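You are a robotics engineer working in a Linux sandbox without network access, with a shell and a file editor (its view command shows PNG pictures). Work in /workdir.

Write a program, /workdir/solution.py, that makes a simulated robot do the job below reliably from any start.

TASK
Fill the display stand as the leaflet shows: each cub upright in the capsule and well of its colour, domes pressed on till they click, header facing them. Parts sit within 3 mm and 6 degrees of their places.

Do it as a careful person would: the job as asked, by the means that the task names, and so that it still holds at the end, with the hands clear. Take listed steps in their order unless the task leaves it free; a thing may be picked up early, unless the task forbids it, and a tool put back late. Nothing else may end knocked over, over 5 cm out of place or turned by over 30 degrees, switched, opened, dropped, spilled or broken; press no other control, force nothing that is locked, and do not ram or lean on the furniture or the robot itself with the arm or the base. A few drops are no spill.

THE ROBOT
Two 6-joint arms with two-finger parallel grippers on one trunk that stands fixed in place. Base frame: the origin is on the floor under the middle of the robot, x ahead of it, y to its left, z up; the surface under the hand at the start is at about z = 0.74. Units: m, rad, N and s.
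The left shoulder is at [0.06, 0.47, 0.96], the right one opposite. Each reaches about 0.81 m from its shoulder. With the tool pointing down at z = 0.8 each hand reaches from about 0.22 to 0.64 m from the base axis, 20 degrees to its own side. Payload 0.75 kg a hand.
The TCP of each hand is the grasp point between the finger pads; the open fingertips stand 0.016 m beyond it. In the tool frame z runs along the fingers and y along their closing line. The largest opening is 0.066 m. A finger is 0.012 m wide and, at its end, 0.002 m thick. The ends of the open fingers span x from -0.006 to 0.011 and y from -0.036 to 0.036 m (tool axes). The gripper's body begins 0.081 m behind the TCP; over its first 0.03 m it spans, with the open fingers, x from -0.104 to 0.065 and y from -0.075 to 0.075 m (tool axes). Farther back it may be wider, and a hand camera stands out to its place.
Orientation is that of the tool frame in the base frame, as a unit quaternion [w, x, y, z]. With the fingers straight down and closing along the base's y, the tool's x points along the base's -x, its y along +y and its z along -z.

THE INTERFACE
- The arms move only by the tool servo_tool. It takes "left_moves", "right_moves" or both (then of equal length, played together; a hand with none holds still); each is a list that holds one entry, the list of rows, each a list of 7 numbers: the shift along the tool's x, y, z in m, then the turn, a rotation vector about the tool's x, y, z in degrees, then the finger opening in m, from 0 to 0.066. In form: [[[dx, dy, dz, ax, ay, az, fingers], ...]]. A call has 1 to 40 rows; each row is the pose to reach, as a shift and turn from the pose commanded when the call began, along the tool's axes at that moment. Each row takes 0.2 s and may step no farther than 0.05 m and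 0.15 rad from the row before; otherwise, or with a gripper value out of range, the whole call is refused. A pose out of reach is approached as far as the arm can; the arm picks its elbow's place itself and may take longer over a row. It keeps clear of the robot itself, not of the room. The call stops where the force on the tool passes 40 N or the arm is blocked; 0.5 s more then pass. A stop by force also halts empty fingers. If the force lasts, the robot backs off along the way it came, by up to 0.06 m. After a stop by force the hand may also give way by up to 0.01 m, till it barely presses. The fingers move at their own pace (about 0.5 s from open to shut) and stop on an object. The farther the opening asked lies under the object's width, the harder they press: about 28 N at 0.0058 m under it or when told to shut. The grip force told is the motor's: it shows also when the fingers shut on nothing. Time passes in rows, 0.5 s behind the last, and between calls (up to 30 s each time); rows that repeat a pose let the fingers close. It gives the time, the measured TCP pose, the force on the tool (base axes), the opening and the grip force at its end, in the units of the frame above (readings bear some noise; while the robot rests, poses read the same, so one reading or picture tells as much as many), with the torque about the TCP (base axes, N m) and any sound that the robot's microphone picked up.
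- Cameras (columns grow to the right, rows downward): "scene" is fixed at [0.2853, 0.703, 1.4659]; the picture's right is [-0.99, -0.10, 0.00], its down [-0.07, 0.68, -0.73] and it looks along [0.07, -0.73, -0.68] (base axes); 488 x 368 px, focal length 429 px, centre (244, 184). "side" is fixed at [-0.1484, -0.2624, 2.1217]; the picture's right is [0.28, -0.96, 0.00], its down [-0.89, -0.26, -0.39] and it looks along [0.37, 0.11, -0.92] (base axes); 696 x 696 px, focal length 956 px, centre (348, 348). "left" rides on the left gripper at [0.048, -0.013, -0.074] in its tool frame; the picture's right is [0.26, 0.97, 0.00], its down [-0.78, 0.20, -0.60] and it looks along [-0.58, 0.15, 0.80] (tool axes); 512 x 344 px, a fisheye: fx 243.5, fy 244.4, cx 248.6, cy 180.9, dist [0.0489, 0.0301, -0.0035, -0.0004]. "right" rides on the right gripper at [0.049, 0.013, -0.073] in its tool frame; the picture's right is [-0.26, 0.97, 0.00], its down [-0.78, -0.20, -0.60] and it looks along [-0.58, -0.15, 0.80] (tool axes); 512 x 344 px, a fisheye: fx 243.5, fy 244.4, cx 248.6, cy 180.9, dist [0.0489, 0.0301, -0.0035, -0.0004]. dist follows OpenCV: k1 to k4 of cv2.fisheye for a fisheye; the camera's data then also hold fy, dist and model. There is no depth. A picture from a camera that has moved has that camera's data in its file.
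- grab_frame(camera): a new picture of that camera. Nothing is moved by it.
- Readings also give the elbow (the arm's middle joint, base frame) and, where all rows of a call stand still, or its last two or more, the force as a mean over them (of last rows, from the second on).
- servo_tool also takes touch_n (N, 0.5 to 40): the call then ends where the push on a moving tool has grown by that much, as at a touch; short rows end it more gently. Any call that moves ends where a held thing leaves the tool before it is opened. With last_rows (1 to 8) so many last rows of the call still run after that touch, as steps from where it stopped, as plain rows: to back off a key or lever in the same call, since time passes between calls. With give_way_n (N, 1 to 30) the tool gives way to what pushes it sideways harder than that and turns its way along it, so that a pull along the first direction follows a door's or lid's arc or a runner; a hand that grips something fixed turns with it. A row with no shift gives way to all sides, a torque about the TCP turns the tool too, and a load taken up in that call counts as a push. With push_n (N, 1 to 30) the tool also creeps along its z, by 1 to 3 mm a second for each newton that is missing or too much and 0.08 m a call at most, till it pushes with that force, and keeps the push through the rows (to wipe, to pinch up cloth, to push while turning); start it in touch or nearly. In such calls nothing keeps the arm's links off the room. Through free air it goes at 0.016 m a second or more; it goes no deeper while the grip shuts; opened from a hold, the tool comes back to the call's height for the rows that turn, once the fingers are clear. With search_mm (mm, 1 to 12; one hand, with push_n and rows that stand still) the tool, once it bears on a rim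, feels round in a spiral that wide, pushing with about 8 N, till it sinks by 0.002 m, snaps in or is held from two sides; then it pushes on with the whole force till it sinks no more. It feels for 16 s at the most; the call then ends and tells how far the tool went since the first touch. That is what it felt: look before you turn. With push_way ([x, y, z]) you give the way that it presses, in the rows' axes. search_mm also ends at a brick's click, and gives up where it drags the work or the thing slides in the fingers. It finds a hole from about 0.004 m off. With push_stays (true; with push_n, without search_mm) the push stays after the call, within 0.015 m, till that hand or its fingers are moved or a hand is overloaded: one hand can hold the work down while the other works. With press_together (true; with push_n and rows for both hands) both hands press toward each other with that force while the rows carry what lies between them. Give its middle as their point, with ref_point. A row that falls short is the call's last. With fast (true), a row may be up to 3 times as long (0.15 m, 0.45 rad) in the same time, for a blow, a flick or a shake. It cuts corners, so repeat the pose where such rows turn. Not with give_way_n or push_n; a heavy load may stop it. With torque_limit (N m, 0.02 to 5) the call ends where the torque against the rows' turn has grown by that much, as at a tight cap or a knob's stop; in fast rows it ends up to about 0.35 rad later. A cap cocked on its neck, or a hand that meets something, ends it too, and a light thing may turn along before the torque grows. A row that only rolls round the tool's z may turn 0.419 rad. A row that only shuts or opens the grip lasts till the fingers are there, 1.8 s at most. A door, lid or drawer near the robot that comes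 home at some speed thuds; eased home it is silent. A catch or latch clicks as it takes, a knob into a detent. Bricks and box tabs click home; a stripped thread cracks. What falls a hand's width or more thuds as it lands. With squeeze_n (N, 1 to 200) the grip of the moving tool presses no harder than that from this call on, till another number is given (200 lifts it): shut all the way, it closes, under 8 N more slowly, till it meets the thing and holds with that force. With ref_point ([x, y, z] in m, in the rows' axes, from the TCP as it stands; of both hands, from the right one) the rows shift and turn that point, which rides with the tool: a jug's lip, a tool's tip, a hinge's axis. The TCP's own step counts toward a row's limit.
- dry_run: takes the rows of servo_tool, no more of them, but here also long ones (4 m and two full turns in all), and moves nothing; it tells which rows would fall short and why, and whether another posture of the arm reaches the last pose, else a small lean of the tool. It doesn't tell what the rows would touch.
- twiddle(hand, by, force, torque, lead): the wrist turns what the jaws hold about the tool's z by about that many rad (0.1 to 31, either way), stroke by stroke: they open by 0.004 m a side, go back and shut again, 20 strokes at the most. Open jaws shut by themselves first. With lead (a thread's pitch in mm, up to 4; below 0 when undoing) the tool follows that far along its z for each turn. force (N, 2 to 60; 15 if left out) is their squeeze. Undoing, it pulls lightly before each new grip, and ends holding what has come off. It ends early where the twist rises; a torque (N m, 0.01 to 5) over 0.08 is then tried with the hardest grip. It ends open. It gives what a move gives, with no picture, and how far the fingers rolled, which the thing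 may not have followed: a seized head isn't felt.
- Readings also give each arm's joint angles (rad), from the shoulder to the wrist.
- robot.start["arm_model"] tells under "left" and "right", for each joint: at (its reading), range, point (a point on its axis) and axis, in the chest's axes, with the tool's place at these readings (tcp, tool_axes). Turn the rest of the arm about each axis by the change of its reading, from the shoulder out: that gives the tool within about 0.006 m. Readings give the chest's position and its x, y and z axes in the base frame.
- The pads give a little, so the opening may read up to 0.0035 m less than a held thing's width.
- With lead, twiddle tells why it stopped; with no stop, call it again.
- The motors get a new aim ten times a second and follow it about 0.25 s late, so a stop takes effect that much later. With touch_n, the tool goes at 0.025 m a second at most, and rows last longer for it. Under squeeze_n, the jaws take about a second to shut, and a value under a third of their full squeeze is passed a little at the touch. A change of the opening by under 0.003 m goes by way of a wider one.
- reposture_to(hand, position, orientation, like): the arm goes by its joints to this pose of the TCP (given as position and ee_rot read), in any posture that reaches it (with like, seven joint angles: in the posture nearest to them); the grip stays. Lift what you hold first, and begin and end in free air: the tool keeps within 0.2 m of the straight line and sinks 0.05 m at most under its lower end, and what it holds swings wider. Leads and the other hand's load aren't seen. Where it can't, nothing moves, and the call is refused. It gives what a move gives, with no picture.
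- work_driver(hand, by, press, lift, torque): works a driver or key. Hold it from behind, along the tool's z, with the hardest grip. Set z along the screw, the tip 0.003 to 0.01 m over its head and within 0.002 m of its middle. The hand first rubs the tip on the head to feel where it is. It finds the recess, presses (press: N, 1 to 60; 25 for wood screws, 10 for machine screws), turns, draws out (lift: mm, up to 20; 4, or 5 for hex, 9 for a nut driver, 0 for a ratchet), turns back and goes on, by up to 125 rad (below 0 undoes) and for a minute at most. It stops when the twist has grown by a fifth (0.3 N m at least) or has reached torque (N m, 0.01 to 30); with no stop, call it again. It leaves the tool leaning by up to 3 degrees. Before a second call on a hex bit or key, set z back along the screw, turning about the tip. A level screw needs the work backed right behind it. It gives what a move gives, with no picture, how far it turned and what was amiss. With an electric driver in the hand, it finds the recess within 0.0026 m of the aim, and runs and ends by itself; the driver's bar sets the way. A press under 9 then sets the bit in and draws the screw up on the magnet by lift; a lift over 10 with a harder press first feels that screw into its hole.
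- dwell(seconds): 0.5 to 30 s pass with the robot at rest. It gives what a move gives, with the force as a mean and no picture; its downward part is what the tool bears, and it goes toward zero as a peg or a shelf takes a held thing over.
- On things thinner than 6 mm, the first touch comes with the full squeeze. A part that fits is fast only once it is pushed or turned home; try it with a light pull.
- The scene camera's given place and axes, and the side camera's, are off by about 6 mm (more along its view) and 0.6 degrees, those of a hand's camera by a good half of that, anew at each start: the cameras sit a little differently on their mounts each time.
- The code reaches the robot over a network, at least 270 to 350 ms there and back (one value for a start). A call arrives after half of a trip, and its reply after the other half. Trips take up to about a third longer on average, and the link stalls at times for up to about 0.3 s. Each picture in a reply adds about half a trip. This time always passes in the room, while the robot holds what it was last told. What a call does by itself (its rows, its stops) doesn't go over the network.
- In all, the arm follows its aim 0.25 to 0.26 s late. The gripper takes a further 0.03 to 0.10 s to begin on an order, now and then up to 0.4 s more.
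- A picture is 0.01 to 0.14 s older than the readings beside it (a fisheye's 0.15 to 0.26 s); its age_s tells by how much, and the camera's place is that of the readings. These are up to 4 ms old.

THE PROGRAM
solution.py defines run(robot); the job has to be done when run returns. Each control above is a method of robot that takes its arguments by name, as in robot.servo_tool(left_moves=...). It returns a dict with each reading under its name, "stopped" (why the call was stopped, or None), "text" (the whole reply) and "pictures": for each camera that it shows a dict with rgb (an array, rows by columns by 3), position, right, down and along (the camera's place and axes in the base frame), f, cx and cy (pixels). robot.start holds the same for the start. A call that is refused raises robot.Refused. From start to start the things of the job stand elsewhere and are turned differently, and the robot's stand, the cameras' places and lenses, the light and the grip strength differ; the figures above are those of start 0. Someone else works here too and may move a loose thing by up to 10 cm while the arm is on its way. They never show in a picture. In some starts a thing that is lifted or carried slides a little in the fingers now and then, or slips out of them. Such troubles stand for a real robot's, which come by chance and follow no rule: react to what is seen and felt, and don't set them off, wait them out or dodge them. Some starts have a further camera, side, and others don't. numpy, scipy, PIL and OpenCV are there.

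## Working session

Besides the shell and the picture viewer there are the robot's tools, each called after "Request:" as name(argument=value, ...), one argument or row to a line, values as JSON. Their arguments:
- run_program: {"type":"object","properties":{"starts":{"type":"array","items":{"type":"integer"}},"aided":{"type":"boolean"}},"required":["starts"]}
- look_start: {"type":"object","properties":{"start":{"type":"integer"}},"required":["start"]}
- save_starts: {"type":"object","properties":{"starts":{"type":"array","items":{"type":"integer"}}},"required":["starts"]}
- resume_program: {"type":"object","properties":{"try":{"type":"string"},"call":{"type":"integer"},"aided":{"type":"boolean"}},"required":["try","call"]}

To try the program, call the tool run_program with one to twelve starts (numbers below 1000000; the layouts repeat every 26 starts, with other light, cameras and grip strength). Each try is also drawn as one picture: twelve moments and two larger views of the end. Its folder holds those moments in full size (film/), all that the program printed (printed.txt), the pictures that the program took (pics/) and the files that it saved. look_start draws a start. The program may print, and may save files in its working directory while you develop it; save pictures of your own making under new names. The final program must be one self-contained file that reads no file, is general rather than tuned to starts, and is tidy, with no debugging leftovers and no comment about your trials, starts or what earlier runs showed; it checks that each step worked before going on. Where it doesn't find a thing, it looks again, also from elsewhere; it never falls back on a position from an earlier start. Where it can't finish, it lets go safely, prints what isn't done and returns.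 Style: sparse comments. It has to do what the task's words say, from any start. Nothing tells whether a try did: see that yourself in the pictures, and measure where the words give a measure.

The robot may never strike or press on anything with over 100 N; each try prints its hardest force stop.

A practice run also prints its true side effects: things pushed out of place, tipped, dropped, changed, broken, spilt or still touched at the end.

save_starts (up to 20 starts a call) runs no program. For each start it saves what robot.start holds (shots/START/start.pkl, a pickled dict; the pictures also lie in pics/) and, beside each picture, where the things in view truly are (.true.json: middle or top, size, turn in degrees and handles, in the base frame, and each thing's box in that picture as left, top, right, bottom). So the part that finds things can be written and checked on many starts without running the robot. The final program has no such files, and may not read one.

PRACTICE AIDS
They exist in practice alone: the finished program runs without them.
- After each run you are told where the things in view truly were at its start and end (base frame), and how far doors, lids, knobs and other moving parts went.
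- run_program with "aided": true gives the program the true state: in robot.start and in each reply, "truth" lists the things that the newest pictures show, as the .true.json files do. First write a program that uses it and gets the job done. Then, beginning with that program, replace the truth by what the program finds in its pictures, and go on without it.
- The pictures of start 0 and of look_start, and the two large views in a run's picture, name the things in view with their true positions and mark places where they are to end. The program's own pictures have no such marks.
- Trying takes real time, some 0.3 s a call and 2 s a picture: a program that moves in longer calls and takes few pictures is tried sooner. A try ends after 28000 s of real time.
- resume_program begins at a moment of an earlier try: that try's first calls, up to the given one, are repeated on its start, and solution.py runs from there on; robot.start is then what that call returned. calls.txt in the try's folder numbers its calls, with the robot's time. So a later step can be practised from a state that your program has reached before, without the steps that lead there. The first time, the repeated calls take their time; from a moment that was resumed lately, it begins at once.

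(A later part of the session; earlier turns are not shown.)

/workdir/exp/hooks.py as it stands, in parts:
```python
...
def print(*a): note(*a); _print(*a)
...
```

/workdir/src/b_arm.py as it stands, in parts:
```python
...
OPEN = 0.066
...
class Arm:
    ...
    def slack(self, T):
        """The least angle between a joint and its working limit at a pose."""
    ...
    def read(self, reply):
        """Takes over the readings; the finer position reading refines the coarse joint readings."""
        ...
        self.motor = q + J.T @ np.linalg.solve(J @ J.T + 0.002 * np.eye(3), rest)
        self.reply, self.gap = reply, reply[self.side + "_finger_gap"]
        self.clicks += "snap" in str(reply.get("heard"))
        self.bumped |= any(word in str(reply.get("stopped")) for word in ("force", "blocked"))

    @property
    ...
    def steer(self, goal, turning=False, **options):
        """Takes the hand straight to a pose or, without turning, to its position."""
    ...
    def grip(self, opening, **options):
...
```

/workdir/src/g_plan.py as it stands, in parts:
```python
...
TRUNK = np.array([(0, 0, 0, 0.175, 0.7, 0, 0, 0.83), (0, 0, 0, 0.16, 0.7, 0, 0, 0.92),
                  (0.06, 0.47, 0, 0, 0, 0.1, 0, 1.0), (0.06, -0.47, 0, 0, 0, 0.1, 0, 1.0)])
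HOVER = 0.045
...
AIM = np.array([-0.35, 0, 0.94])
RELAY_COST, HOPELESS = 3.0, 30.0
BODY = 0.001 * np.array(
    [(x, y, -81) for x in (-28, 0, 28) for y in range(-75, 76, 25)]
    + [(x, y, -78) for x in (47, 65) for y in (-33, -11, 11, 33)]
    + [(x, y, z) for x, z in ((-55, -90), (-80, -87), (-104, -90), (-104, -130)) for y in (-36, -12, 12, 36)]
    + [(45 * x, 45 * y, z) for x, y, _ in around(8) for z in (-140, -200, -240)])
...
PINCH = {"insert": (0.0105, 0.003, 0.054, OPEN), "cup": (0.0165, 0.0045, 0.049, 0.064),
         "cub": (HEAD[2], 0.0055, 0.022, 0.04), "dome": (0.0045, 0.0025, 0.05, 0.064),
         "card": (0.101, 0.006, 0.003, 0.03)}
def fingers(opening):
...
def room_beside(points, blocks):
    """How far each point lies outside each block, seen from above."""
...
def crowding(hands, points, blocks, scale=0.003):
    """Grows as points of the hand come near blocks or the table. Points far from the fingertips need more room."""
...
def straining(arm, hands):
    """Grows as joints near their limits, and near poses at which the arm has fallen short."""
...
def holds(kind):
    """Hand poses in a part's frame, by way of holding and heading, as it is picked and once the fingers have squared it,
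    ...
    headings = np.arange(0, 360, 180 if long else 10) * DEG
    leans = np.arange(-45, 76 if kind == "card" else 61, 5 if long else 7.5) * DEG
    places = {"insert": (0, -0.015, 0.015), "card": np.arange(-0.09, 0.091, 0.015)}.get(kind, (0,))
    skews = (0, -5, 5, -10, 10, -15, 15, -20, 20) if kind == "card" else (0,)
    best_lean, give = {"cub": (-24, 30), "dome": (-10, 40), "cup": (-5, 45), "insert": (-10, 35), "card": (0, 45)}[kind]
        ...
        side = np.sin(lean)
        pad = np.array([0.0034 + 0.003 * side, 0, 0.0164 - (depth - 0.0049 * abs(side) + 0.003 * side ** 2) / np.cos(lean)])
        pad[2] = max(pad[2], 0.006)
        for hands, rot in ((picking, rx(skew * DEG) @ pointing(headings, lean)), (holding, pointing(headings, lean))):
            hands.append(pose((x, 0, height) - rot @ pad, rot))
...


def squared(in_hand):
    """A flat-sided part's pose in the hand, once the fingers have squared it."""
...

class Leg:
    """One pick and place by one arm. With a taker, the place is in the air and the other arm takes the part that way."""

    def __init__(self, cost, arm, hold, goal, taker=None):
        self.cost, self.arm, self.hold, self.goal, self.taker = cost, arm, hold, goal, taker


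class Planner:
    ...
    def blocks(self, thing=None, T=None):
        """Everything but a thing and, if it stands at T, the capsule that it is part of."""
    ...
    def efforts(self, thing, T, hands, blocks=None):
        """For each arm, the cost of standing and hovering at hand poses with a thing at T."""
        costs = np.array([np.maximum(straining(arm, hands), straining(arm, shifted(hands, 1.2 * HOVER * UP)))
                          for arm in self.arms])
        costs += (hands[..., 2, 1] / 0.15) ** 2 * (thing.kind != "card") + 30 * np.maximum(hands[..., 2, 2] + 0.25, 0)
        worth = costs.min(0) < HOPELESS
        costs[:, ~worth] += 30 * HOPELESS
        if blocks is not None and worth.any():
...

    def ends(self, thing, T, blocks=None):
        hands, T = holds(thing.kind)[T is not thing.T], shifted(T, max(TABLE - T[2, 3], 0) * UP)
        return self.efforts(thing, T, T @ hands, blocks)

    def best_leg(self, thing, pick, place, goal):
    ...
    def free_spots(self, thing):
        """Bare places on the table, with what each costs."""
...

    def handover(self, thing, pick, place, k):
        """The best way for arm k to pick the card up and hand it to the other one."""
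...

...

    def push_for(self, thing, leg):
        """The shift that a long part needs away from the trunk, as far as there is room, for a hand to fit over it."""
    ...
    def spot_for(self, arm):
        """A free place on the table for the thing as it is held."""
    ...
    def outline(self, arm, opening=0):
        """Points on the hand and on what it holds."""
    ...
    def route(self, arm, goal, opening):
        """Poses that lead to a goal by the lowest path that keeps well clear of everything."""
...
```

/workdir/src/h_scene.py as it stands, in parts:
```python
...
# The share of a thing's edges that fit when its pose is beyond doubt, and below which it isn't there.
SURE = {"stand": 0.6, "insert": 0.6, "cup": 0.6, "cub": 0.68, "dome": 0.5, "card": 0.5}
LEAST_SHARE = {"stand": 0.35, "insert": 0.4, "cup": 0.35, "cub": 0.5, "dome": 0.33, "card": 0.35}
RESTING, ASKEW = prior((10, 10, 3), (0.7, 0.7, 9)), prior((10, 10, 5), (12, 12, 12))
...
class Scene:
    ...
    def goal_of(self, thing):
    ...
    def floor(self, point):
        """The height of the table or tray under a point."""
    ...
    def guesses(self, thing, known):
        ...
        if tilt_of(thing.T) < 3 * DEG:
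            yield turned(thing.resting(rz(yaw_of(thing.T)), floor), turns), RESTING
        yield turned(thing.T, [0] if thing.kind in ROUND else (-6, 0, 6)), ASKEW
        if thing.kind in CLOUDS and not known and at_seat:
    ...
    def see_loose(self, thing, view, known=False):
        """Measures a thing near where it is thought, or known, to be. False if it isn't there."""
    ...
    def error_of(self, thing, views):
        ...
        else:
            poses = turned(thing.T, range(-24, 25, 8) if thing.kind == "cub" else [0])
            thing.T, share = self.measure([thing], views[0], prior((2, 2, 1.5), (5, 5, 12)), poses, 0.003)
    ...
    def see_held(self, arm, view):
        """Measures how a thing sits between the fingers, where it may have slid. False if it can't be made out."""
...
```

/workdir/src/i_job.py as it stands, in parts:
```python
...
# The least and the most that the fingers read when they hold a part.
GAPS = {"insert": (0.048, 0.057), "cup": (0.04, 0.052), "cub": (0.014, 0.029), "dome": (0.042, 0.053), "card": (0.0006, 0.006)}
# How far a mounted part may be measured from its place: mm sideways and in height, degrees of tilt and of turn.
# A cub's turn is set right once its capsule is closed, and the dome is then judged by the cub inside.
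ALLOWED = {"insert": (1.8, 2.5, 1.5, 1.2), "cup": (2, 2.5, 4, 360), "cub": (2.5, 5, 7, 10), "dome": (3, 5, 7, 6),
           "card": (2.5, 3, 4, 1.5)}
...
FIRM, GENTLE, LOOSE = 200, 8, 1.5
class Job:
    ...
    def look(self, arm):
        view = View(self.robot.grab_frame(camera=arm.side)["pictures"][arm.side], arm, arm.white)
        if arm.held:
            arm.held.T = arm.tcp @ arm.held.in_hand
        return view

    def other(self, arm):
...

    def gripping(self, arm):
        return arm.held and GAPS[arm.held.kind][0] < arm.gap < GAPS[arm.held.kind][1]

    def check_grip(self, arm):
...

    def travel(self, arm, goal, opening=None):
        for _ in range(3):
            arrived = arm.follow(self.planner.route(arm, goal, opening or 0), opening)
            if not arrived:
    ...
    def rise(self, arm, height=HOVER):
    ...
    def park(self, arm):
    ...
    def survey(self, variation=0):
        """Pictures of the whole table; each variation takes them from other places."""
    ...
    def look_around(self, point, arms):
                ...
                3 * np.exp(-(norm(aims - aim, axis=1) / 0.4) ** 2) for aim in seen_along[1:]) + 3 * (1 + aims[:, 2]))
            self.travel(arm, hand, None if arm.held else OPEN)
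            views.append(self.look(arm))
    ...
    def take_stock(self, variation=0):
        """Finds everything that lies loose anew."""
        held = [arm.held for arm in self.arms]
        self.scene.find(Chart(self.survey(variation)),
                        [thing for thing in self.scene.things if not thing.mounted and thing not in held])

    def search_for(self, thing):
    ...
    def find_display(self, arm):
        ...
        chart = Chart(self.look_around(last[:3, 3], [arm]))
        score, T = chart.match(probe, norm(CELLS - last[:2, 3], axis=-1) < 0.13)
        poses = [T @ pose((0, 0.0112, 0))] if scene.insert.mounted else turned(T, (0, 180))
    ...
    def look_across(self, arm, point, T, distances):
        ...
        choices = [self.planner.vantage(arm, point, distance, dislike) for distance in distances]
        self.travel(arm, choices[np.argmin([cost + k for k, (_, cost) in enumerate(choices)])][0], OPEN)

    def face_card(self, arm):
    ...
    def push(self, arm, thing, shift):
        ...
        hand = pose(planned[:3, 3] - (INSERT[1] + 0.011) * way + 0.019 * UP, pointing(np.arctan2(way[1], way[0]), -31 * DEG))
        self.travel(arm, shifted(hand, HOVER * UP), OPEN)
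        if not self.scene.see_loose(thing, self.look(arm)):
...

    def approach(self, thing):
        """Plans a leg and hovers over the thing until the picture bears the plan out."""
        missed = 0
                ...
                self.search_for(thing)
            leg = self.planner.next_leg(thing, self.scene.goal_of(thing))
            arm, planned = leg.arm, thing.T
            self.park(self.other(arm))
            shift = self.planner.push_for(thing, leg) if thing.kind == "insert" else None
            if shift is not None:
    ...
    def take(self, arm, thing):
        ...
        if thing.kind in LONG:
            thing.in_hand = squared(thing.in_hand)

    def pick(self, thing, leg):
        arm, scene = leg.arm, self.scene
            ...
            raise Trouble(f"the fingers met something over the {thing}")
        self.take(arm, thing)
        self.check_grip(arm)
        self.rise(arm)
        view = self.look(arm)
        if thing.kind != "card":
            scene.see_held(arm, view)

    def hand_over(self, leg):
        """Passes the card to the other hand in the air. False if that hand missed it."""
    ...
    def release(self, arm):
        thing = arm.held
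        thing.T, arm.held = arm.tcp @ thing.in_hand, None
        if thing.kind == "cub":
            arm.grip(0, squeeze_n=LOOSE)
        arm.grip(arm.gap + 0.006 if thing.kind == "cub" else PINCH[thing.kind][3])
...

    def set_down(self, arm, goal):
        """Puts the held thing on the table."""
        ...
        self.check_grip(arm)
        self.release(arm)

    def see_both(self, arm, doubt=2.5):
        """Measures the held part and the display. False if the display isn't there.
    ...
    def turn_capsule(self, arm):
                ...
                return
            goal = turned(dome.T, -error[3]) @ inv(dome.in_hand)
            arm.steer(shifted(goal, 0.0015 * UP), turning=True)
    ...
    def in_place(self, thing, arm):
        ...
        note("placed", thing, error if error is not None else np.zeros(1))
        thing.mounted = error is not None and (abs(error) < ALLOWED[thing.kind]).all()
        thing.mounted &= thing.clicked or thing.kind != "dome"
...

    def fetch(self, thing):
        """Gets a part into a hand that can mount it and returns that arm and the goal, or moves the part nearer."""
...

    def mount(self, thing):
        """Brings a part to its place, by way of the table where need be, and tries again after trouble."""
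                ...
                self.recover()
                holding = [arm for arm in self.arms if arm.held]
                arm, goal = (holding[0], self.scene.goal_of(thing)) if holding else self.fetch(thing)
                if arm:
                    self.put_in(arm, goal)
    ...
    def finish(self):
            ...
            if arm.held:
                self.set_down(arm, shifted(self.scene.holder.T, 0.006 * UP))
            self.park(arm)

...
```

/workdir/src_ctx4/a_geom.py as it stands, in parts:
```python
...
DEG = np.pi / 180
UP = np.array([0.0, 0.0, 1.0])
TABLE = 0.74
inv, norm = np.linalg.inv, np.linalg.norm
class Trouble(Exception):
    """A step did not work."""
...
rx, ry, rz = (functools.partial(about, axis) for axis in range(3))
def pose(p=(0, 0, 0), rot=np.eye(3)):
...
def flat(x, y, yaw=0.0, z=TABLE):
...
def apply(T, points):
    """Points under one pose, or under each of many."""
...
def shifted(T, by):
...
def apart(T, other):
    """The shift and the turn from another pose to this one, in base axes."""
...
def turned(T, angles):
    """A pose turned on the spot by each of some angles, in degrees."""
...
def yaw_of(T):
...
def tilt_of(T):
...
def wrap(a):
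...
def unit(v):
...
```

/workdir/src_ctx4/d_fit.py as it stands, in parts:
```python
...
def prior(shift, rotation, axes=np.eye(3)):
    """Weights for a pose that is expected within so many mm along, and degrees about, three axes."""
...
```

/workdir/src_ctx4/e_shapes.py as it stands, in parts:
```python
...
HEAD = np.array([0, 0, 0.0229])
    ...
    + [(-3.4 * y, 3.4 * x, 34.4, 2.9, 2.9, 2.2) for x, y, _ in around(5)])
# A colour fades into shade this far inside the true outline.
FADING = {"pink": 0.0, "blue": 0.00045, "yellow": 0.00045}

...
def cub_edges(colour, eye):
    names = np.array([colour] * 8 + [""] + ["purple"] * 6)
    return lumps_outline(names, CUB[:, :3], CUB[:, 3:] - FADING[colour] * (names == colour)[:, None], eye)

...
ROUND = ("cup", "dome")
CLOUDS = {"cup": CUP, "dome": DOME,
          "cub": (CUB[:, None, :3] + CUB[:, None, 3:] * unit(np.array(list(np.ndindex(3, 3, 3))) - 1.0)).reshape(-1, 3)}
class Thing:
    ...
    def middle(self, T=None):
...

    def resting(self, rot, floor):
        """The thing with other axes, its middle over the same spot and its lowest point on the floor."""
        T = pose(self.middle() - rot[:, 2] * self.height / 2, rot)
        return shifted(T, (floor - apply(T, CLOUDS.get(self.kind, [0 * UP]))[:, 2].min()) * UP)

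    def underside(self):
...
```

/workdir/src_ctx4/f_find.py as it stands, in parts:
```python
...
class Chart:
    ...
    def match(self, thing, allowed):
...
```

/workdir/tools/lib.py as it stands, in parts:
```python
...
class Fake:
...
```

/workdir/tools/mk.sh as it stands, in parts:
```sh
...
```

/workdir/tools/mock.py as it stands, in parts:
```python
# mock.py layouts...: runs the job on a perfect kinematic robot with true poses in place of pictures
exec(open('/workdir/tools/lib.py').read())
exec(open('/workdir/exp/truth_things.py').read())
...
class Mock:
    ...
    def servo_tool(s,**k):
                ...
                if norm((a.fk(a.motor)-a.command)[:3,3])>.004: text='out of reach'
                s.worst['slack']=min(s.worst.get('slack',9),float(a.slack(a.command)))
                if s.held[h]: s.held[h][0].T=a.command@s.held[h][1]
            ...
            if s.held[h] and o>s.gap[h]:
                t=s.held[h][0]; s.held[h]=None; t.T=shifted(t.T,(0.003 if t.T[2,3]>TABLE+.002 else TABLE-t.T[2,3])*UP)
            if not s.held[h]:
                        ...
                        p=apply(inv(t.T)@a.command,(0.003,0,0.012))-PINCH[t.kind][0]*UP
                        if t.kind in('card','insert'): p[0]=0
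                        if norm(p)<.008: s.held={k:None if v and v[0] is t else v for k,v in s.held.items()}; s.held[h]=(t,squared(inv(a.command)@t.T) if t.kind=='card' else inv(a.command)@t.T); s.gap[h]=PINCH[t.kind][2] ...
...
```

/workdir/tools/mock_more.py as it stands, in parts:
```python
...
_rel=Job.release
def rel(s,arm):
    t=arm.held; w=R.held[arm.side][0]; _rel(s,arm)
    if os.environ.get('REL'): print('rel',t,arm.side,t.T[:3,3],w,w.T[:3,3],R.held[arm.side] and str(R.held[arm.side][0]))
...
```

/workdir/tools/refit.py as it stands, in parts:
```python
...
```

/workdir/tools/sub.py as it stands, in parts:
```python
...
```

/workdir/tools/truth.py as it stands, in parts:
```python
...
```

View /workdir/v/a.png

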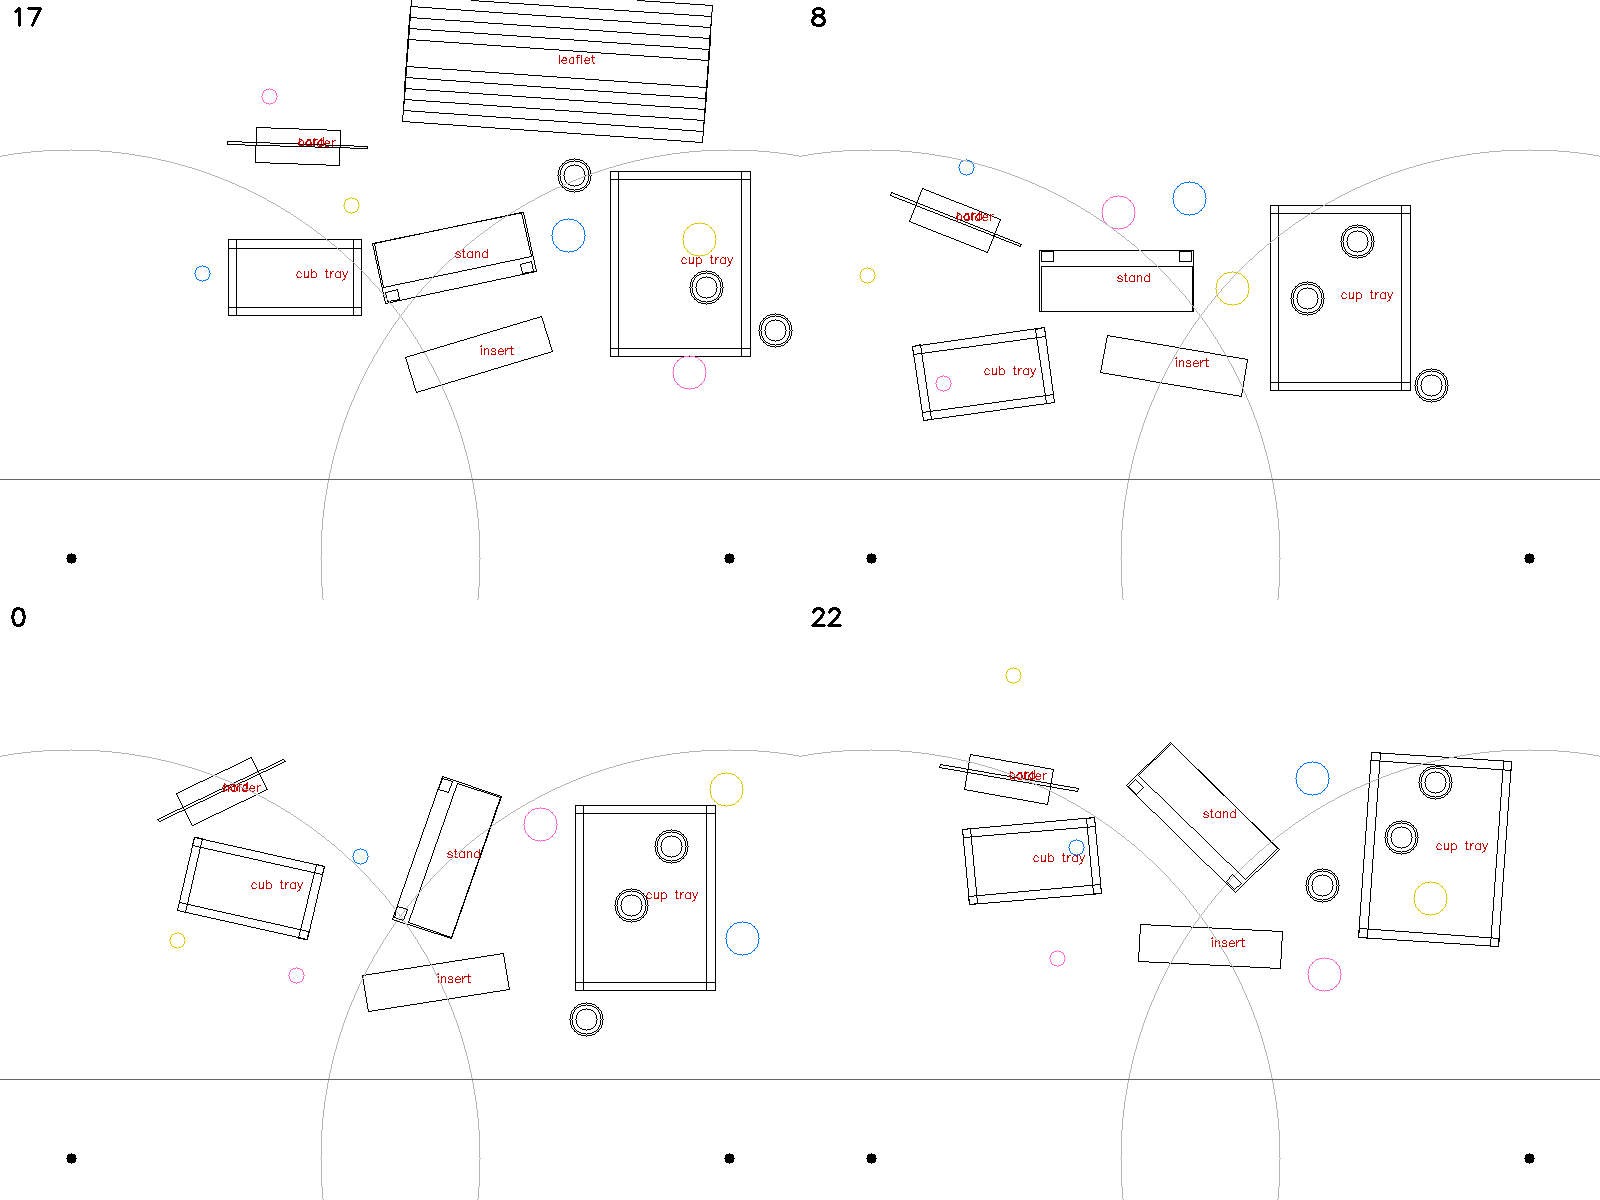

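```bash
cd /workdir && export OMP_NUM_THREADS=1 && rm -rf src_ctx4 && cp -r src src_ctx5 && cat > v/ed.py <<'E'
import sys; sys.path.insert(0,'/workdir/tools')
from sub import *
sub('src/e_shapes.py',
('''# A colour fades into shade this far inside the true outline.
FADING = {"pink": 0.0, "blue": 0.00045, "yellow": 0.00045}''','''SLIMMER = {"pink": 0.0, "blue": 0.00037, "yellow": 0.00037}'''),
('CUB[:, 3:] - FADING[colour] * (names == colour)[:, None], eye)','CUB[:, 3:] - SLIMMER[colour], eye)'),
('''    def resting(self, rot, floor):
        """The thing with other axes, its middle over the same spot and its lowest point on the floor."""
        T = pose(self.middle() - rot[:, 2] * self.height / 2, rot)
        return shifted(T, (floor - apply(T, CLOUDS.get(self.kind, [0 * UP]))[:, 2].min()) * UP)
''','''    def lowest(self, T):
        return apply(T, CLOUDS.get(self.kind, [0 * UP]))[:, 2].min()

    def resting(self, rot, floor):
        """The thing with other axes, its middle over the same spot and its lowest point on the floor."""
        T = pose(self.middle() - rot[:, 2] * self.height / 2, rot)
        return shifted(T, (floor - self.lowest(T)) * UP)
'''))
sub('src/b_arm.py',
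('''        self.reply, self.gap = reply, reply[self.side + "_finger_gap"]
''','''        self.reply, self.gap = reply, reply[self.side + "_finger_gap"]
        if self.held:
            self.held.T = self.tcp @ self.held.in_hand
'''))
sub('src/g_plan.py',
('RELAY_COST, HOPELESS = 3.0, 30.0','RELAY_COST, HOPELESS, IMPOSSIBLE = 3.0, 30.0, 250.0'),
('''np.arange(-45, 76 if kind == "card" else 61, 5 if long else 7.5) * DEG''','''np.arange(-45, {"card": 76, "cub": 106}.get(kind, 61), 5 if long else 7.5) * DEG'''),
('''(0, -5, 5, -10, 10, -15, 15, -20, 20) if''','''(0, -5, 5, -10, 10, -15, 15, -20, 20, -27, 27) if'''),
('''        pad = np.array([0.0034 + 0.003 * side, 0, 0.0164 - (depth - 0.0049 * abs(side) + 0.003 * side ** 2) / np.cos(lean)])
        pad[2] = max(pad[2], 0.006)
''','''        beyond = (depth - 0.0049 * abs(side) + 0.003 * side ** 2) / max(np.cos(lean), 0.25 if long else 0.6)
        pad = np.array([0.0034 + 0.003 * side, 0, max(0.0164 - beyond, 0.006)])
'''),
('''class Leg:
    """One pick and place by one arm. With a taker, the place is in the air and the other arm takes the part that way."""

    def __init__(self, cost, arm, hold, goal, taker=None):
        self.cost, self.arm, self.hold, self.goal, self.taker = cost, arm, hold, goal, taker
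''','''def varied(hands, costs):
    """Which hand poses are the cheapest, leaving out those that are alike."""
    chosen = []
    for i in np.argsort(costs)[:600]:
        if len(chosen) < 50 and all(norm(apart(hands[i], hands[j]) * (8, 8, 8, 1, 1, 1)) > 0.2 for j in chosen):
            chosen.append(i)
    return chosen


class Leg:
    """One pick and place by one arm."""

    def __init__(self, cost, arm, hold, goal):
        self.cost, self.arm, self.hold, self.goal = cost, arm, hold, goal


def cheapest(legs):
    return min(legs, key=lambda leg: leg.cost)
'''),
('''        costs += (hands[..., 2, 1] / 0.15) ** 2 * (thing.kind != "card") + 30 * np.maximum(hands[..., 2, 2] + 0.25, 0)
''','''        costs += (hands[..., 2, 1] / 0.15) ** 2 * (thing.kind != "card")
        costs += HOPELESS * ((hands[..., 2, :3] @ BODY.T).min(-1) + hands[..., 2, 3] < TABLE + 0.004)
'''),
('''shifted(T, max(TABLE - T[2, 3], 0) * UP)
        return self.efforts(thing, T, T @ hands, blocks)
''','''shifted(T, max(TABLE - thing.lowest(T), 0) * UP)
        return self.efforts(thing, T, T @ hands, blocks)

    def effort_at(self, arm, goal):
        """The cost of putting a thing down as it is held."""
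        hands = goal[None] @ inv(arm.held.in_hand)
        return self.efforts(arm.held, goal, hands, self.blocks(arm.held))[self.arms.index(arm), 0]
'''))
between('src/g_plan.py','    def handover(self','    def push_for(','''    def handover(self, card, k, gives, giving, place):
        """The best way for arm k, with one of some holds at their costs, to hand the card to the other arm.
        Returns the cost, which hold it is, the card's pose in the air and the other arm's hold."""
        _, takes, awkward = holds(card.kind)
        spots = np.array([flat(x, y, yaw * DEG, 0.83) for x in (0.3, 0.36, 0.42) for y in (-0.08, 0, 0.08)
                          for yaw in range(0, 360, 15)])
        cloud, sides = np.r_[fingers(PINCH[card.kind][3])[::2], BODY], []
        for arm, hands, costs in ((self.arms[k], gives, giving), (self.arms[1 - k], takes, place[1 - k] + awkward)):
            hands, costs = hands.reshape(-1, 4, 4), np.ravel(costs)
            chosen = varied(hands, costs)
            in_air = [straining(arm, spots[:, None] @ hands[chosen] @ pose(-back * UP)) for back in (0, 0.05)]
            sides.append((chosen, costs[chosen] + np.mean(in_air, 0), apply(hands[chosen], cloud)))
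        (given, giving, giver), (taken, taking, taker) = sides
        room = np.array([[cdist(a, b).min() for b in taker] for a in giver])
        total = giving[:, :, None] + taking[:, None] + 20 * np.exp(-(room - 0.02) / 0.012)
        total += crowding(spots, card.underside(), self.blocks(card), 0.012)[:, None, None]
        spot, i, j = np.unravel_index(total.argmin(), total.shape)
        return total.min(), given[i], spots[spot], takes.reshape(-1, 4, 4)[taken[j]]

    def passing(self, arm, goal):
        """Where an arm best holds out the card, and how the other best takes it: if it can, so as to mount it."""
        card = arm.held
        place = self.ends(card, goal, self.blocks(card))
        return self.handover(card, self.arms.index(arm), inv(card.in_hand), 0, np.minimum(place, place.min() + 15))[2:]

    def relay(self, thing, pick, place, rest=np.eye(4)):
        """The best leg to a free spot, on which the thing rests in a given way, and from which it goes on."""
        (spots, taken), blocks = self.free_spots(thing), self.blocks(thing)

        def by_way_of(spot, blocks=None):
            there = self.ends(thing, spot @ rest, blocks)
            leg = self.best_leg(thing, pick, there, spot @ rest)
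            leg.cost += RELAY_COST + self.best_leg(thing, there, place, spot).cost
            leg.cost += norm(spot[:3, 3] - thing.T[:3, 3]) + crowding(spot, thing.underside() + 0.004 * UP, taken, 0.004)
            return leg

        yaws = [0] if thing.kind in ROUND else range(0, 360, 20)
        spots = sorted((T for spot in spots for T in turned(spot, yaws)), key=lambda spot: by_way_of(spot).cost)
        return cheapest(by_way_of(spot, blocks) for spot in spots[:12] + spots[12:120:9])

    def next_leg(self, thing, goal):
        """The move that takes a thing to its goal or, where that is easier, to where it can get there from.
        A lying cub may have to be turned on the table before it can be stood up."""
        pick, place = (self.ends(thing, T, self.blocks(thing, T)) for T in (thing.T, goal))
        legs = [self.best_leg(thing, pick, place, goal)]
        if legs[0].cost < RELAY_COST + pick.min() + place.min():
            return legs[0]
        if thing.kind == "card":
            picking, holding, awkward = holds(thing.kind)
            for k, arm in enumerate(self.arms):
                cost, way, spot, _ = self.handover(thing, k, holding, pick[k] + awkward, place)
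                legs.append(Leg(RELAY_COST + cost, arm, picking.reshape(-1, 4, 4)[way], spot))
        else:
            legs.append(self.relay(thing, pick, place))
        if thing.kind == "cub" and tilt_of(thing.T) > 60 * DEG:
            standing = RELAY_COST + self.ends(thing, flat(0.45, 0.2), TRUNK).min((0, 2), keepdims=True)
            rest = inv(flat(*thing.middle()[:2])) @ thing.resting(thing.T[:3, :3], TABLE)
            legs.append(self.relay(thing, pick, standing, rest))
        return cheapest(legs)

''')
sub('src/h_scene.py',
('''            yield turned(thing.resting(rz(yaw_of(thing.T)), floor), turns), RESTING
''','''            for lift in (0, 0.006, -0.006):
                yield turned(thing.resting(rz(yaw_of(thing.T)), floor + lift), turns), RESTING
'''))
sub('src/i_job.py',
('"card": (0.0006, 0.006)}','"card": (0.0006, 0.012)}'),
('"cub": (2.5, 5, 7, 10)','"cub": (2.5, 5, 7, 14)'),
('''        view = View(self.robot.grab_frame(camera=arm.side)["pictures"][arm.side], arm, arm.white)
        if arm.held:
            arm.held.T = arm.tcp @ arm.held.in_hand
        return view
''','''        return View(self.robot.grab_frame(camera=arm.side)["pictures"][arm.side], arm, arm.white)
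'''),
('''    def travel(self, arm, goal, opening=None):
        for _ in range(3):
''','''    def travel(self, arm, goal, opening=OPEN):
        opening = 0 if arm.held else opening
        for _ in range(3):
'''),
('self.planner.route(arm, goal, opening or 0), opening)','self.planner.route(arm, goal, opening), opening)'),
('self.travel(arm, hand, None if arm.held else OPEN)','self.travel(arm, hand)'),
('enumerate(choices)])][0], OPEN)','enumerate(choices)])][0])'),
('self.travel(arm, shifted(hand, HOVER * UP), OPEN)','self.travel(arm, shifted(hand, HOVER * UP))'),
('score, T = chart.match(probe,','_, T = chart.match(probe,'),
('''            leg = self.planner.next_leg(thing, self.scene.goal_of(thing))
            arm, planned = leg.arm, thing.T
            self.park(self.other(arm))
''','''            leg = self.plan(thing)
            arm, planned = leg.arm, thing.T
            if arm.held:
                self.hand_over(arm)
            self.park(self.other(arm))
'''),
('''    def approach(self, thing):
''','''    def plan(self, thing):
        """The next leg for a thing. If the card stands in its way, that is picked up first."""
        card, goal = self.scene.card, self.scene.goal_of(thing)
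        leg = self.planner.next_leg(thing, goal)
        if leg.cost > 4 * HOPELESS and thing is not card and card.T is not None and not self.carrier(card):
            if room_beside(thing.middle(), card.blocks()) < 0.16:
                self.pick(card, self.approach(card))
                leg = self.planner.next_leg(thing, goal)
        if leg.cost > IMPOSSIBLE:
            raise Trouble(f"no hand can get at the {thing}")
        return leg

    def approach(self, thing):
'''),
('''    def gripping(self, arm):
''','''    def carrier(self, thing):
        return next((arm for arm in self.arms if arm.held is thing), None)

    def gripping(self, arm):
'''),
('''        held = [arm.held for arm in self.arms]
        self.scene.find(Chart(self.survey(variation)),
                        [thing for thing in self.scene.things if not thing.mounted and thing not in held])
''','''        loose = [thing for thing in self.scene.things if not thing.mounted and not self.carrier(thing)]
        self.scene.find(Chart(self.survey(variation)), loose)
'''),
('''        self.take(arm, thing)
        self.check_grip(arm)
        self.rise(arm)
        view = self.look(arm)
        if thing.kind != "card":
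            scene.see_held(arm, view)
''','''        foot = thing.T[:3, 3]
        self.take(arm, thing)
        self.check_grip(arm)
        if thing.kind == "card":
            # Pinched askew, the card swings square to the fingers and would push its holder along.
            arm.steer(shifted(arm.tcp, (foot - thing.T[:3, 3]) * (1, 1, 0) + 0.006 * UP))
        self.rise(arm)
        view = self.look(arm)
        if thing.kind != "card":
            scene.see_held(arm, view)
'''),
('''            thing.in_hand = squared(thing.in_hand)
''','''            thing.in_hand = squared(thing.in_hand)
            thing.T = arm.tcp @ thing.in_hand
'''),
('''        self.release(arm)

    def check(''','''        self.release(arm, thing.kind == "cub")

    def check('''),
('thing.mounted = error is not None and (abs(error) < ALLOWED[thing.kind]).all()','thing.mounted = error is not None and all(abs(error) < ALLOWED[thing.kind])'),
('''                thing.T, arm.held = arm.tcp @ thing.in_hand, None
                self.rise(arm)
''','''                arm.held = None
                self.rise(arm)
'''),
('''                holding = [arm for arm in self.arms if arm.held]
                arm, goal = (holding[0], self.scene.goal_of(thing)) if holding else self.fetch(thing)
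''','''                arm, goal = self.fetch(thing)
'''),
('''                self.set_down(arm, shifted(self.scene.holder.T, 0.006 * UP))
''','''                slot = shifted(self.scene.holder.T, 0.006 * UP)
                self.set_down(arm, slot if self.planner.effort_at(arm, slot) < HOPELESS else self.planner.spot_for(arm))
'''))
between('src/i_job.py','    def hand_over(self','    def set_down(','''    def hand_over(self, giver):
        """Passes the card to the other hand in the air."""
        taker, card = self.other(giver), giver.held
        self.park(taker)
        spot, hold = self.planner.passing(giver, self.scene.goal_of(card))
        self.travel(giver, spot @ inv(card.in_hand))
        if not self.face_card(taker):
            raise Trouble("the card could not be made out")
        hand, given = card.T @ hold, card.in_hand
        self.travel(taker, hand @ pose(-0.06 * UP), PINCH["card"][3])
        taker.steer(hand @ pose(-0.02 * UP), turning=True)
        self.look(taker)
        taker.steer(hand)
        self.take(taker, card)
        leaving = giver if self.gripping(taker) else taker
        leaving.held, card.in_hand = None, card.in_hand if leaving is giver else given
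        leaving.grip(PINCH["card"][3])
        leaving.steer(leaving.tcp @ pose(-0.06 * UP))
        self.park(leaving)
        if leaving is taker:
            raise Trouble(f"the {taker.side} hand missed the card")

    def release(self, arm, cramped=False):
        """Lets go and lifts the hand. Inside a cup's lip, the fingers may open only a little."""
        thing, arm.held = arm.held, None
        if thing.kind == "cub":
            arm.grip(0, squeeze_n=LOOSE)
        if cramped:
            arm.grip(max(arm.gap + 0.0032, 0.0255))
            arm.steer(shifted(arm.tcp, 0.009 * UP))
        arm.grip(PINCH[thing.kind][3])
        self.rise(arm, HOVER - 0.009 * cramped)

''')
between('src/i_job.py','    def fetch(self','    def mount(','''    def fetch_card(self):
        """Gets the card into a hand that can mount it and returns that arm."""
        card, planner = self.scene.card, self.planner
        if not self.carrier(card):
            self.pick(card, self.approach(card))
        goal = self.scene.goal_of(card)
        enough = planner.ends(card, goal, planner.blocks(card)).min() + 10
        for _ in range(3):
            if planner.effort_at(self.carrier(card), goal) < enough:
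                return self.carrier(card)
            self.hand_over(self.carrier(card))
        raise Trouble("no hand can bring the card to its slot")

    def fetch(self, thing):
        """Gets a part into a hand that can mount it and returns that arm and the goal, or moves the part nearer."""
        if thing is self.scene.card:
            return self.fetch_card(), self.scene.goal_of(thing)
        leg = self.approach(thing)
        self.pick(thing, leg)
        if norm(leg.goal[:3, 3] - self.scene.goal_of(thing)[:3, 3]) < 1e-6:
            return leg.arm, leg.goal
        self.set_down(leg.arm, leg.goal)
        return None, None

''')
E
python v/ed.py && grep -n "self.travel(" src/i_job.py && cat >> tools/mock_more.py <<'E'
_ho=Job.hand_over
def ho(s,g): R.legs.append('pass%s99'%g.side[0]); _ho(s,g)
Job.hand_over=ho
E
sed -i "s/t.T=shifted(t.T,(0.003 if t.T\[2,3\]>TABLE+.002 else TABLE-t.T\[2,3\])\*UP)/t.T=shifted(t.T,(0.003 if t.lowest(t.T)>TABLE+.002 else TABLE-t.lowest(t.T))*UP)/" tools/mock.py; WHY=1 tools/mk.sh 17 0 22 20
```

```text
73:            self.travel(arm, goal)
82:                self.travel(arm, pose((x + 0.015 * change[0], (y + 0.04 * change[1]) * arm.sign, z),
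108:            self.travel(arm, hand)
153:        self.travel(arm, choices[np.argmin([cost + k for k, (_, cost) in enumerate(choices)])][0])
164:        self.travel(arm, shifted(hand, HOVER * UP))
204:                self.travel(arm, shifted(thing.T @ leg.hold, HOVER * UP), PINCH[thing.kind][3])
246:        self.travel(giver, spot @ inv(card.in_hand))
250:        self.travel(taker, hand @ pose(-0.06 * UP), PINCH["card"][3])
276:        self.travel(arm, shifted(goal @ inv(arm.held.in_hand), HOVER * UP))
315:            self.travel(arm, self.holding(arm, place, 0.08 if self.observer else HOVER))
 1 eback (most recent call last):
 1   File "/workdir/tools/mock.py", line 91, in <module>
 1   File "/workdir/src/i_job.py", line 479, in run
 1   File "/workdir/src/i_job.py", line 454, in mount
 1   File "/workdir/src/i_job.py", line 372, in put_in
 1 TypeError: rel() takes 2 positional arguments but 3 were given
 1 
 1 17 n 65 slack 0.14  legs 1 7s
 1 eback (most recent call last):
 1   File "/workdir/tools/mock.py", line 91, in <module>
 1   File "/workdir/src/i_job.py", line 479, in run
 1   File "/workdir/src/i_job.py", line 454, in mount
 1   File "/workdir/src/i_job.py", line 372, in put_in
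 1 TypeError: rel() takes 2 positional arguments but 3 were given
 1 
 1 22 n 82 slack 0.11 insR6 legs 2 12s
 1 eback (most recent call last):
 1   File "/workdir/tools/mock.py", line 91, in <module>
 1   File "/workdir/src/i_job.py", line 479, in run
 1   File "/workdir/src/i_job.py", line 454, in mount
 1   File "/workdir/src/i_job.py", line 372, in put_in
 1 TypeError: rel() takes 2 positional arguments but 3 were given
 1 
 1 0 n 65 slack 0.15  legs 1 7s
 1 eback (most recent call last):
 1   File "/workdir/tools/mock.py", line 91, in <module>
 1   File "/workdir/src/i_job.py", line 479, in run
 1   File "/workdir/src/i_job.py", line 454, in mount
 1   File "/workdir/src/i_job.py", line 372, in put_in
 1 TypeError: rel() takes 2 positional arguments but 3 were given
 1 
 1 20 n 66 slack 0.10  legs 1 9s
```

```bash
cd /workdir && export OMP_NUM_THREADS=1 && sed -i 's/^def rel(s,arm):/def rel(s,arm,*a):/; s/_rel(s,arm)$/_rel(s,arm,*a)/' tools/mock_more.py && WHY=1 tools/mk.sh 17 0 22 20
```

```text
 1   pink cub at [0.734 0.187 0.758] pick 540 place 0 | lean 60 slack 0.07 strain 1 fing 305 body 232 holder 46 card 68
 1   card at [0.663 0.146 0.801] pick 0 place 0 | lean -40 slack -0.00 strain 2 fing 0 body 0 holder -24 pink cub 69
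 1   pink cub at [0.734 0.187 0.758] pick 247 place 0 | lean 60 slack 0.07 strain 1 fing 1 body 242 holder 46 card 82
 1 no hand can get at the pink cub
 1   pink cub at [0.734 0.187 0.758] pick 247 place 0 | lean 60 slack 0.07 strain 1 fing 1 body 242 holder 46 card 82
 1 no hand can get at the pink cub
 1   pink cub at [0.734 0.187 0.758] pick 247 place 0 | lean 60 slack 0.07 strain 1 fing 1 body 242 holder 46 card 82
 1 no hand can get at the pink cub
 1   pink cub at [0.734 0.187 0.758] pick 247 place 0 | lean 60 slack 0.07 strain 1 fing 1 body 242 holder 46 card 82
 1 no hand can get at the pink cub
 1   pink cub at [0.734 0.187 0.758] pick 247 place 0 | lean 60 slack 0.07 strain 1 fing 1 body 242 holder 46 card 82
 1 no hand can get at the pink cub
 1   pink cub at [0.734 0.187 0.758] pick 247 place 0 | lean 60 slack 0.07 strain 1 fing 1 body 242 holder 46 card 82
 1 no hand can get at the pink cub
 1   pink cub at [0.734 0.187 0.758] pick 247 place 0 | lean 60 slack 0.07 strain 1 fing 1 body 242 holder 46 card 82
 1 no hand can get at the pink cub
 1   pink cub at [0.734 0.187 0.758] pick 247 place 0 | lean 60 slack 0.07 strain 1 fing 1 body 242 holder 46 card 82
 1 no hand can get at the pink cub
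 1 the pink cub could not be put in place
 1 not done: pink cub, blue cub, yellow cub, pink dome, blue dome, yellow dome, card
 1 17 n 178 slack -0.52 pcubL552 carL18 pcubL259 pcubL259 pcubL259 pcubL259 pcubL259 pcubL259 pcubL259 pcubL259 legs 14 94s 60/0 60/0 60/0 60/0 60/0 60/0 60/0 60/0 60/0
 1   yellow cub at [0.764 0.267 0.758] pick 8 place 1 | lean 45 slack -0.03 strain 3 fing 0 body 4 holder 124 card 146
 1   card at [0.615 0.273 0.801] pick 0 place 0 | lean 20 slack -0.00 strain 2 fing 0 body 0 holder -24 cub tray 68
 1 22 n 427 slack -0.06 insR6 ycupR6 pcubL5 bcubL5 ycubL24 ycubL4 ydomR8 ydomL4 carL18 passl99 legs 16 91s -38/80 -38/80 45/90 -38/90
 1   yellow cub at [0.379 0.318 0.749] pick 1 place 0 | lean 75 slack 0.13 strain 0 fing 0 body 0 cub tray 42 holder 169
 1 0 n 423 slack 0.09 bcubL4 ycubL23 ycubL7 legs 15 84s -22/0 -22/0 -22/0 -22/0 75/90 -30/90 -30/0
 1   card at [0.646 0.246 0.801] pick 0 place 0 | lean 10 slack -0.08 strain 5 fing 0 body 0 holder -25 leaflet 170
 1 20 n 404 slack -0.07 pcubL7 ycubL4 carL21 passl99 legs 14 80s -30/90 -22/0 -30/0 -22/0 -22/0
```

```bash
cd /workdir && export OMP_NUM_THREADS=1 && python - <<'E'
import sys; sys.path.insert(0,'/workdir/tools')
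from sub import *
sub('src/i_job.py',('''                self.pick(card, self.approach(card))
                leg = self''','''                self.pick(card, self.approach(card))
                self.park(self.carrier(card))
                leg = self'''))
sub('tools/mock.py',("s.worst['slack']=min(","(os.environ.get('SL') and a.slack(a.command)<-.1 and print('slack',h,[f.name for f in traceback.extract_stack()][-7:-2],a.motor.round(1))); s.worst['slack']=min("))
E
SL=1 WHY=1 tools/mk.sh 17 8 | cut -c1-200 | head -40
```

```text
 1   pink cub at [0.734 0.187 0.758] pick 540 place 0 | lean 60 slack 0.07 strain 1 fing 305 body 232 holder 46 card 68
 1   card at [0.663 0.146 0.801] pick 0 place 0 | lean -40 slack -0.00 strain 2 fing 0 body 0 holder -24 pink cub 69
 1   pink cub at [0.734 0.187 0.758] pick 3 place 0 | lean -45 slack -0.00 strain 2 fing 0 body 0 holder 46 yellow cub 186
 1 17 n 493 slack -0.05 pcubL552 carL18 pcubL11 passl99 passr99 bcubL4 passl99 passr99 ycubL4 passl99 passr99 legs 21 130s 60/0 -45/10 -22/0 -22/0 -22/0 -30/0 -30/0
 1 miss yellow cup [ 0.454 -0.046  0.74 ] [ 0.454 -0.046  0.74 ] [ 0.448 -0.041  0.767] 0.053 insert
 1 the yellow cup is not in the left hand
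 1   blue cub at [0.63  0.333 0.758] pick 5 place 0 | lean -22 slack 0.10 strain 1 fing 0 body 4 holder 52 card 74
 1 8 n 404 slack 0.04 bcubL13 pdomR4 legs 14 61s -22/0 -22/50 -22/0 -22/0
```

```bash
cd /workdir && export OMP_NUM_THREADS=1 && python - <<'E'
import sys; sys.path.insert(0,'/workdir/tools')
from sub import *
sub('src/g_plan.py',('''        costs = np.array([np.maximum(straining(arm, hands), straining(arm, shifted(hands, 1.2 * HOVER * UP)))
                          for arm in self.arms])
''','''        costs = np.array([np.maximum(straining(arm, hands), straining(arm, shifted(hands, 1.2 * HOVER * UP)))
                          + RELAY_COST * (arm.held not in (None, thing)) for arm in self.arms])
'''))
sub('tools/mock.py',("if t.kind in('card','insert'): p[0]=0","if t.kind in('card','insert'): p[0]=max(abs(p[0])-.1,0)"))
E
SL=1 WHY=1 tools/mk.sh 17 9 | cut -c1-200 | head -40; python - <<'E'
exec(open('/workdir/tools/refit.py').read())
for run,n,i,name in(('028_start22',311,7,'yellow cub'),('028_start0',334,7,'yellow cub'),('028_start0',336,7,'yellow cub'),('027_start22',660,7,'yellow cub'),('027_start22',663,7,'yellow cub'),('027_start22',630,7,'yellow cub')):
    S,v,e=setup(run,n); c=S.things[i]; import time; t=time.time(); sh=[]
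    m=S.measure; S.measure=lambda *a,**k:(lambda r:(sh.append(round(r[1],2)),r)[1])(m(*a,**k))
    ok=S.see_loose(c,v); tt=[t for t in e['truth'] if t['name']==name][0]
    print(run,n,ok,c.middle(),'yaw %.0f tilt %.0f'%(yaw_of(c.T)/DEG,tilt_of(c.T)/DEG),tt['centre'],tt['yaw'],tt['tilt'],np.array(sh),'%.1fs'%(time.time()-t))
E
```

```text
 1   pink cub at [0.734 0.187 0.758] pick 540 place 0 | lean 60 slack 0.07 strain 1 fing 305 body 232 holder 46 card 68
 1   card at [0.663 0.146 0.801] pick 0 place 0 | lean -40 slack -0.00 strain 2 fing 0 body 0 holder -24 pink cub 69
 1   pink cub at [0.734 0.187 0.758] pick 6 place 0 | lean -45 slack -0.00 strain 2 fing 0 body 0 holder 46 yellow cub 186
 1 17 n 466 slack -0.05 pcubL552 carL18 pcubL17 passl99 pcubR6 passr99 bcubL10 passl99 bcubL4 ycubL4 pdomR6 passr99 legs 19 120s 60/0 -45/10 -22/0 -22/0 -45/0 -30/0 -30/0
 1   pink cub at [0.63  0.001 0.758] pick 5 place 0 | lean 53 slack 0.07 strain 1 fing 0 body 4 stand 71 insert 100
 1   card at [0.643 0.186 0.801] pick 0 place 0 | lean 5 slack -0.09 strain 6 fing 0 body 0 holder -25 cub tray 118
 1 9 n 384 slack -0.09 pcubR20 ycubL4 carL33 passl99 legs 14 61s 53/30 -22/0 -38/0 -22/0 -22/0
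028_start22 311 True [0.763 0.267 0.765] yaw 71 tilt 0 [0.764, 0.267, 0.758] -110.0 0 [0.41 0.56 0.2  0.36 0.41] 8.3s
028_start0 334 True [0.371 0.322 0.751] yaw -102 tilt 86 [0.379, 0.318, 0.75] 78.0 83 [0.53 0.64] 5.5s
028_start0 336 True [0.37  0.322 0.751] yaw -102 tilt 82 [0.379, 0.318, 0.75] 78.0 83 [0.64 0.61] 4.9s
027_start22 660 True [0.412 0.235 0.757] yaw 112 tilt 93 [0.411, 0.234, 0.753] 113.0 93 [0.51 0.69] 4.7s
027_start22 663 True [0.415 0.237 0.76 ] yaw 112 tilt 91 [0.411, 0.234, 0.753] 113.0 93 [0.8] 0.2s
027_start22 630 True [0.763 0.268 0.765] yaw 71 tilt 0 [0.764, 0.267, 0.758] -110.0 0 [0.54 0.54 0.44 0.44 0.56] 7.5s
```

```bash
cd /workdir && export OMP_NUM_THREADS=1 && cat > v/flip.py <<'E'
exec(open('/workdir/tools/lib.py').read())
R={}
for d in sorted(glob.glob('/workdir/runs/02[78]*')):
    run=d.split('/')[-1]
    try: L=load(run)
    except Exception: continue
    arms,V=views(run); P=[e for e in L if e['k']=='pic']
    for e,v in zip(P,V):
        if e['tag'] not in('check','approach','pick'): continue
        G=[g for g in L if g['k']=='fit' and g['n']==e['n'] and 5<=g['i']<=7]
        if not G: continue
        g=max(G,key=lambda g:g['share']); v.arm.offset=e['off']; S=Scene()
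        for t,s in zip(S.things,e['state']): t.T,t.mounted=s[2],bool(s[3])
        c=S.things[g['i']]; c.T=g['T']; t=[t for t in e['truth'] if t['name']==str(c)]
        if not t or g['share']<.5 or tilt_of(c.T)>.3 or abs(wrap(yaw_of(c.T)-t[0]['yaw']*DEG))>.3: continue
        el=np.degrees(np.arcsin(unit(apply(inv(c.T),v.pose[:3,3])-HEAD)[2]))
        if el<55: continue
        w=prior((2,2,1.5),(5,5,12)); a=S.measure([c],v,w,turned(c.T,[0]),.003); b=S.measure([c],v,w,turned(c.T,range(156,205,8)),.003)
        R.setdefault((e['tag']+('D' if e['tag']=='check' and (e['held'] or S.domes[g['i']-5].T is not None and norm((S.domes[g['i']-5].T-c.T)[:2,3])<.01) else ''),c.colour),[]).append((a[1],a[1]-b[1],wrap(yaw_of(a[0])-t[0]['yaw']*DEG)/DEG))
for k,v in sorted(R.items()):
    v=np.array(v); print(k,len(v),'share mean %.2f min %.2f | margin mean %.2f least'%(v[:,0].mean(),v[:,0].min(),v[:,1].mean()),np.sort(v[:,1])[:3].round(2),'yaw err mean %.1f sd %.1f max %.1f'%(v[:,2].mean(),v[:,2].std(),abs(v[:,2]).max()))
E
python v/flip.py
```

```text
('approach', 'blue') 21 share mean 0.92 min 0.81 | margin mean 0.34 least [0.23 0.29 0.29] yaw err mean 0.1 sd 0.7 max 1.2
('approach', 'pink') 27 share mean 0.94 min 0.90 | margin mean 0.36 least [0.3  0.31 0.31] yaw err mean 0.1 sd 0.6 max 1.7
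('approach', 'yellow') 19 share mean 0.90 min 0.83 | margin mean 0.34 least [0.28 0.28 0.28] yaw err mean -0.4 sd 0.5 max 1.2
('check', 'blue') 6 share mean 0.89 min 0.85 | margin mean 0.30 least [0.25 0.29 0.3 ] yaw err mean -0.2 sd 0.7 max 1.2
('check', 'pink') 5 share mean 0.92 min 0.91 | margin mean 0.34 least [0.3  0.32 0.32] yaw err mean 0.3 sd 1.0 max 1.9
('check', 'yellow') 3 share mean 0.89 min 0.89 | margin mean 0.30 least [0.26 0.32 0.33] yaw err mean -0.3 sd 0.1 max 0.5
('checkD', 'blue') 6 share mean 0.86 min 0.73 | margin mean 0.32 least [0.25 0.28 0.29] yaw err mean -0.5 sd 0.4 max 1.0
('checkD', 'pink') 7 share mean 0.69 min 0.63 | margin mean 0.20 least [0.12 0.15 0.17] yaw err mean -0.8 sd 0.6 max 1.7
('checkD', 'yellow') 6 share mean 0.89 min 0.84 | margin mean 0.35 least [0.29 0.31 0.35] yaw err mean -0.7 sd 0.6 max 1.4
('pick', 'blue') 28 share mean 0.88 min 0.61 | margin mean 0.33 least [0.09 0.18 0.18] yaw err mean -0.1 sd 0.7 max 1.7
('pick', 'pink') 34 share mean 0.89 min 0.68 | margin mean 0.34 least [0.05 0.21 0.23] yaw err mean -0.2 sd 0.7 max 1.8
('pick', 'yellow') 24 share mean 0.90 min 0.74 | margin mean 0.36 least [0.25 0.29 0.29] yaw err mean -0.4 sd 0.6 max 1.3
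```

```bash
cd /workdir && export OMP_NUM_THREADS=1 && python - <<'E'
import sys; sys.path.insert(0,'/workdir/tools')
from sub import *
sub('src/h_scene.py',('range(-24, 25, 8) if thing.kind == "cub"','range(0, 360, 10) if thing.kind == "cub"'),('"cub": 0.68, "dome": 0.5','"cub": 0.74, "dome": 0.5'))
sub('src/i_job.py',('goal = turned(dome.T, -error[3]) @','goal = turned(dome.T, -np.clip(error[3], -20, 20)) @'))
E
./build.sh exp/hooks.py exp/e11.py && python -c "import ast;ast.parse(open('solution.py').read())"
```

```text
(no output)
```

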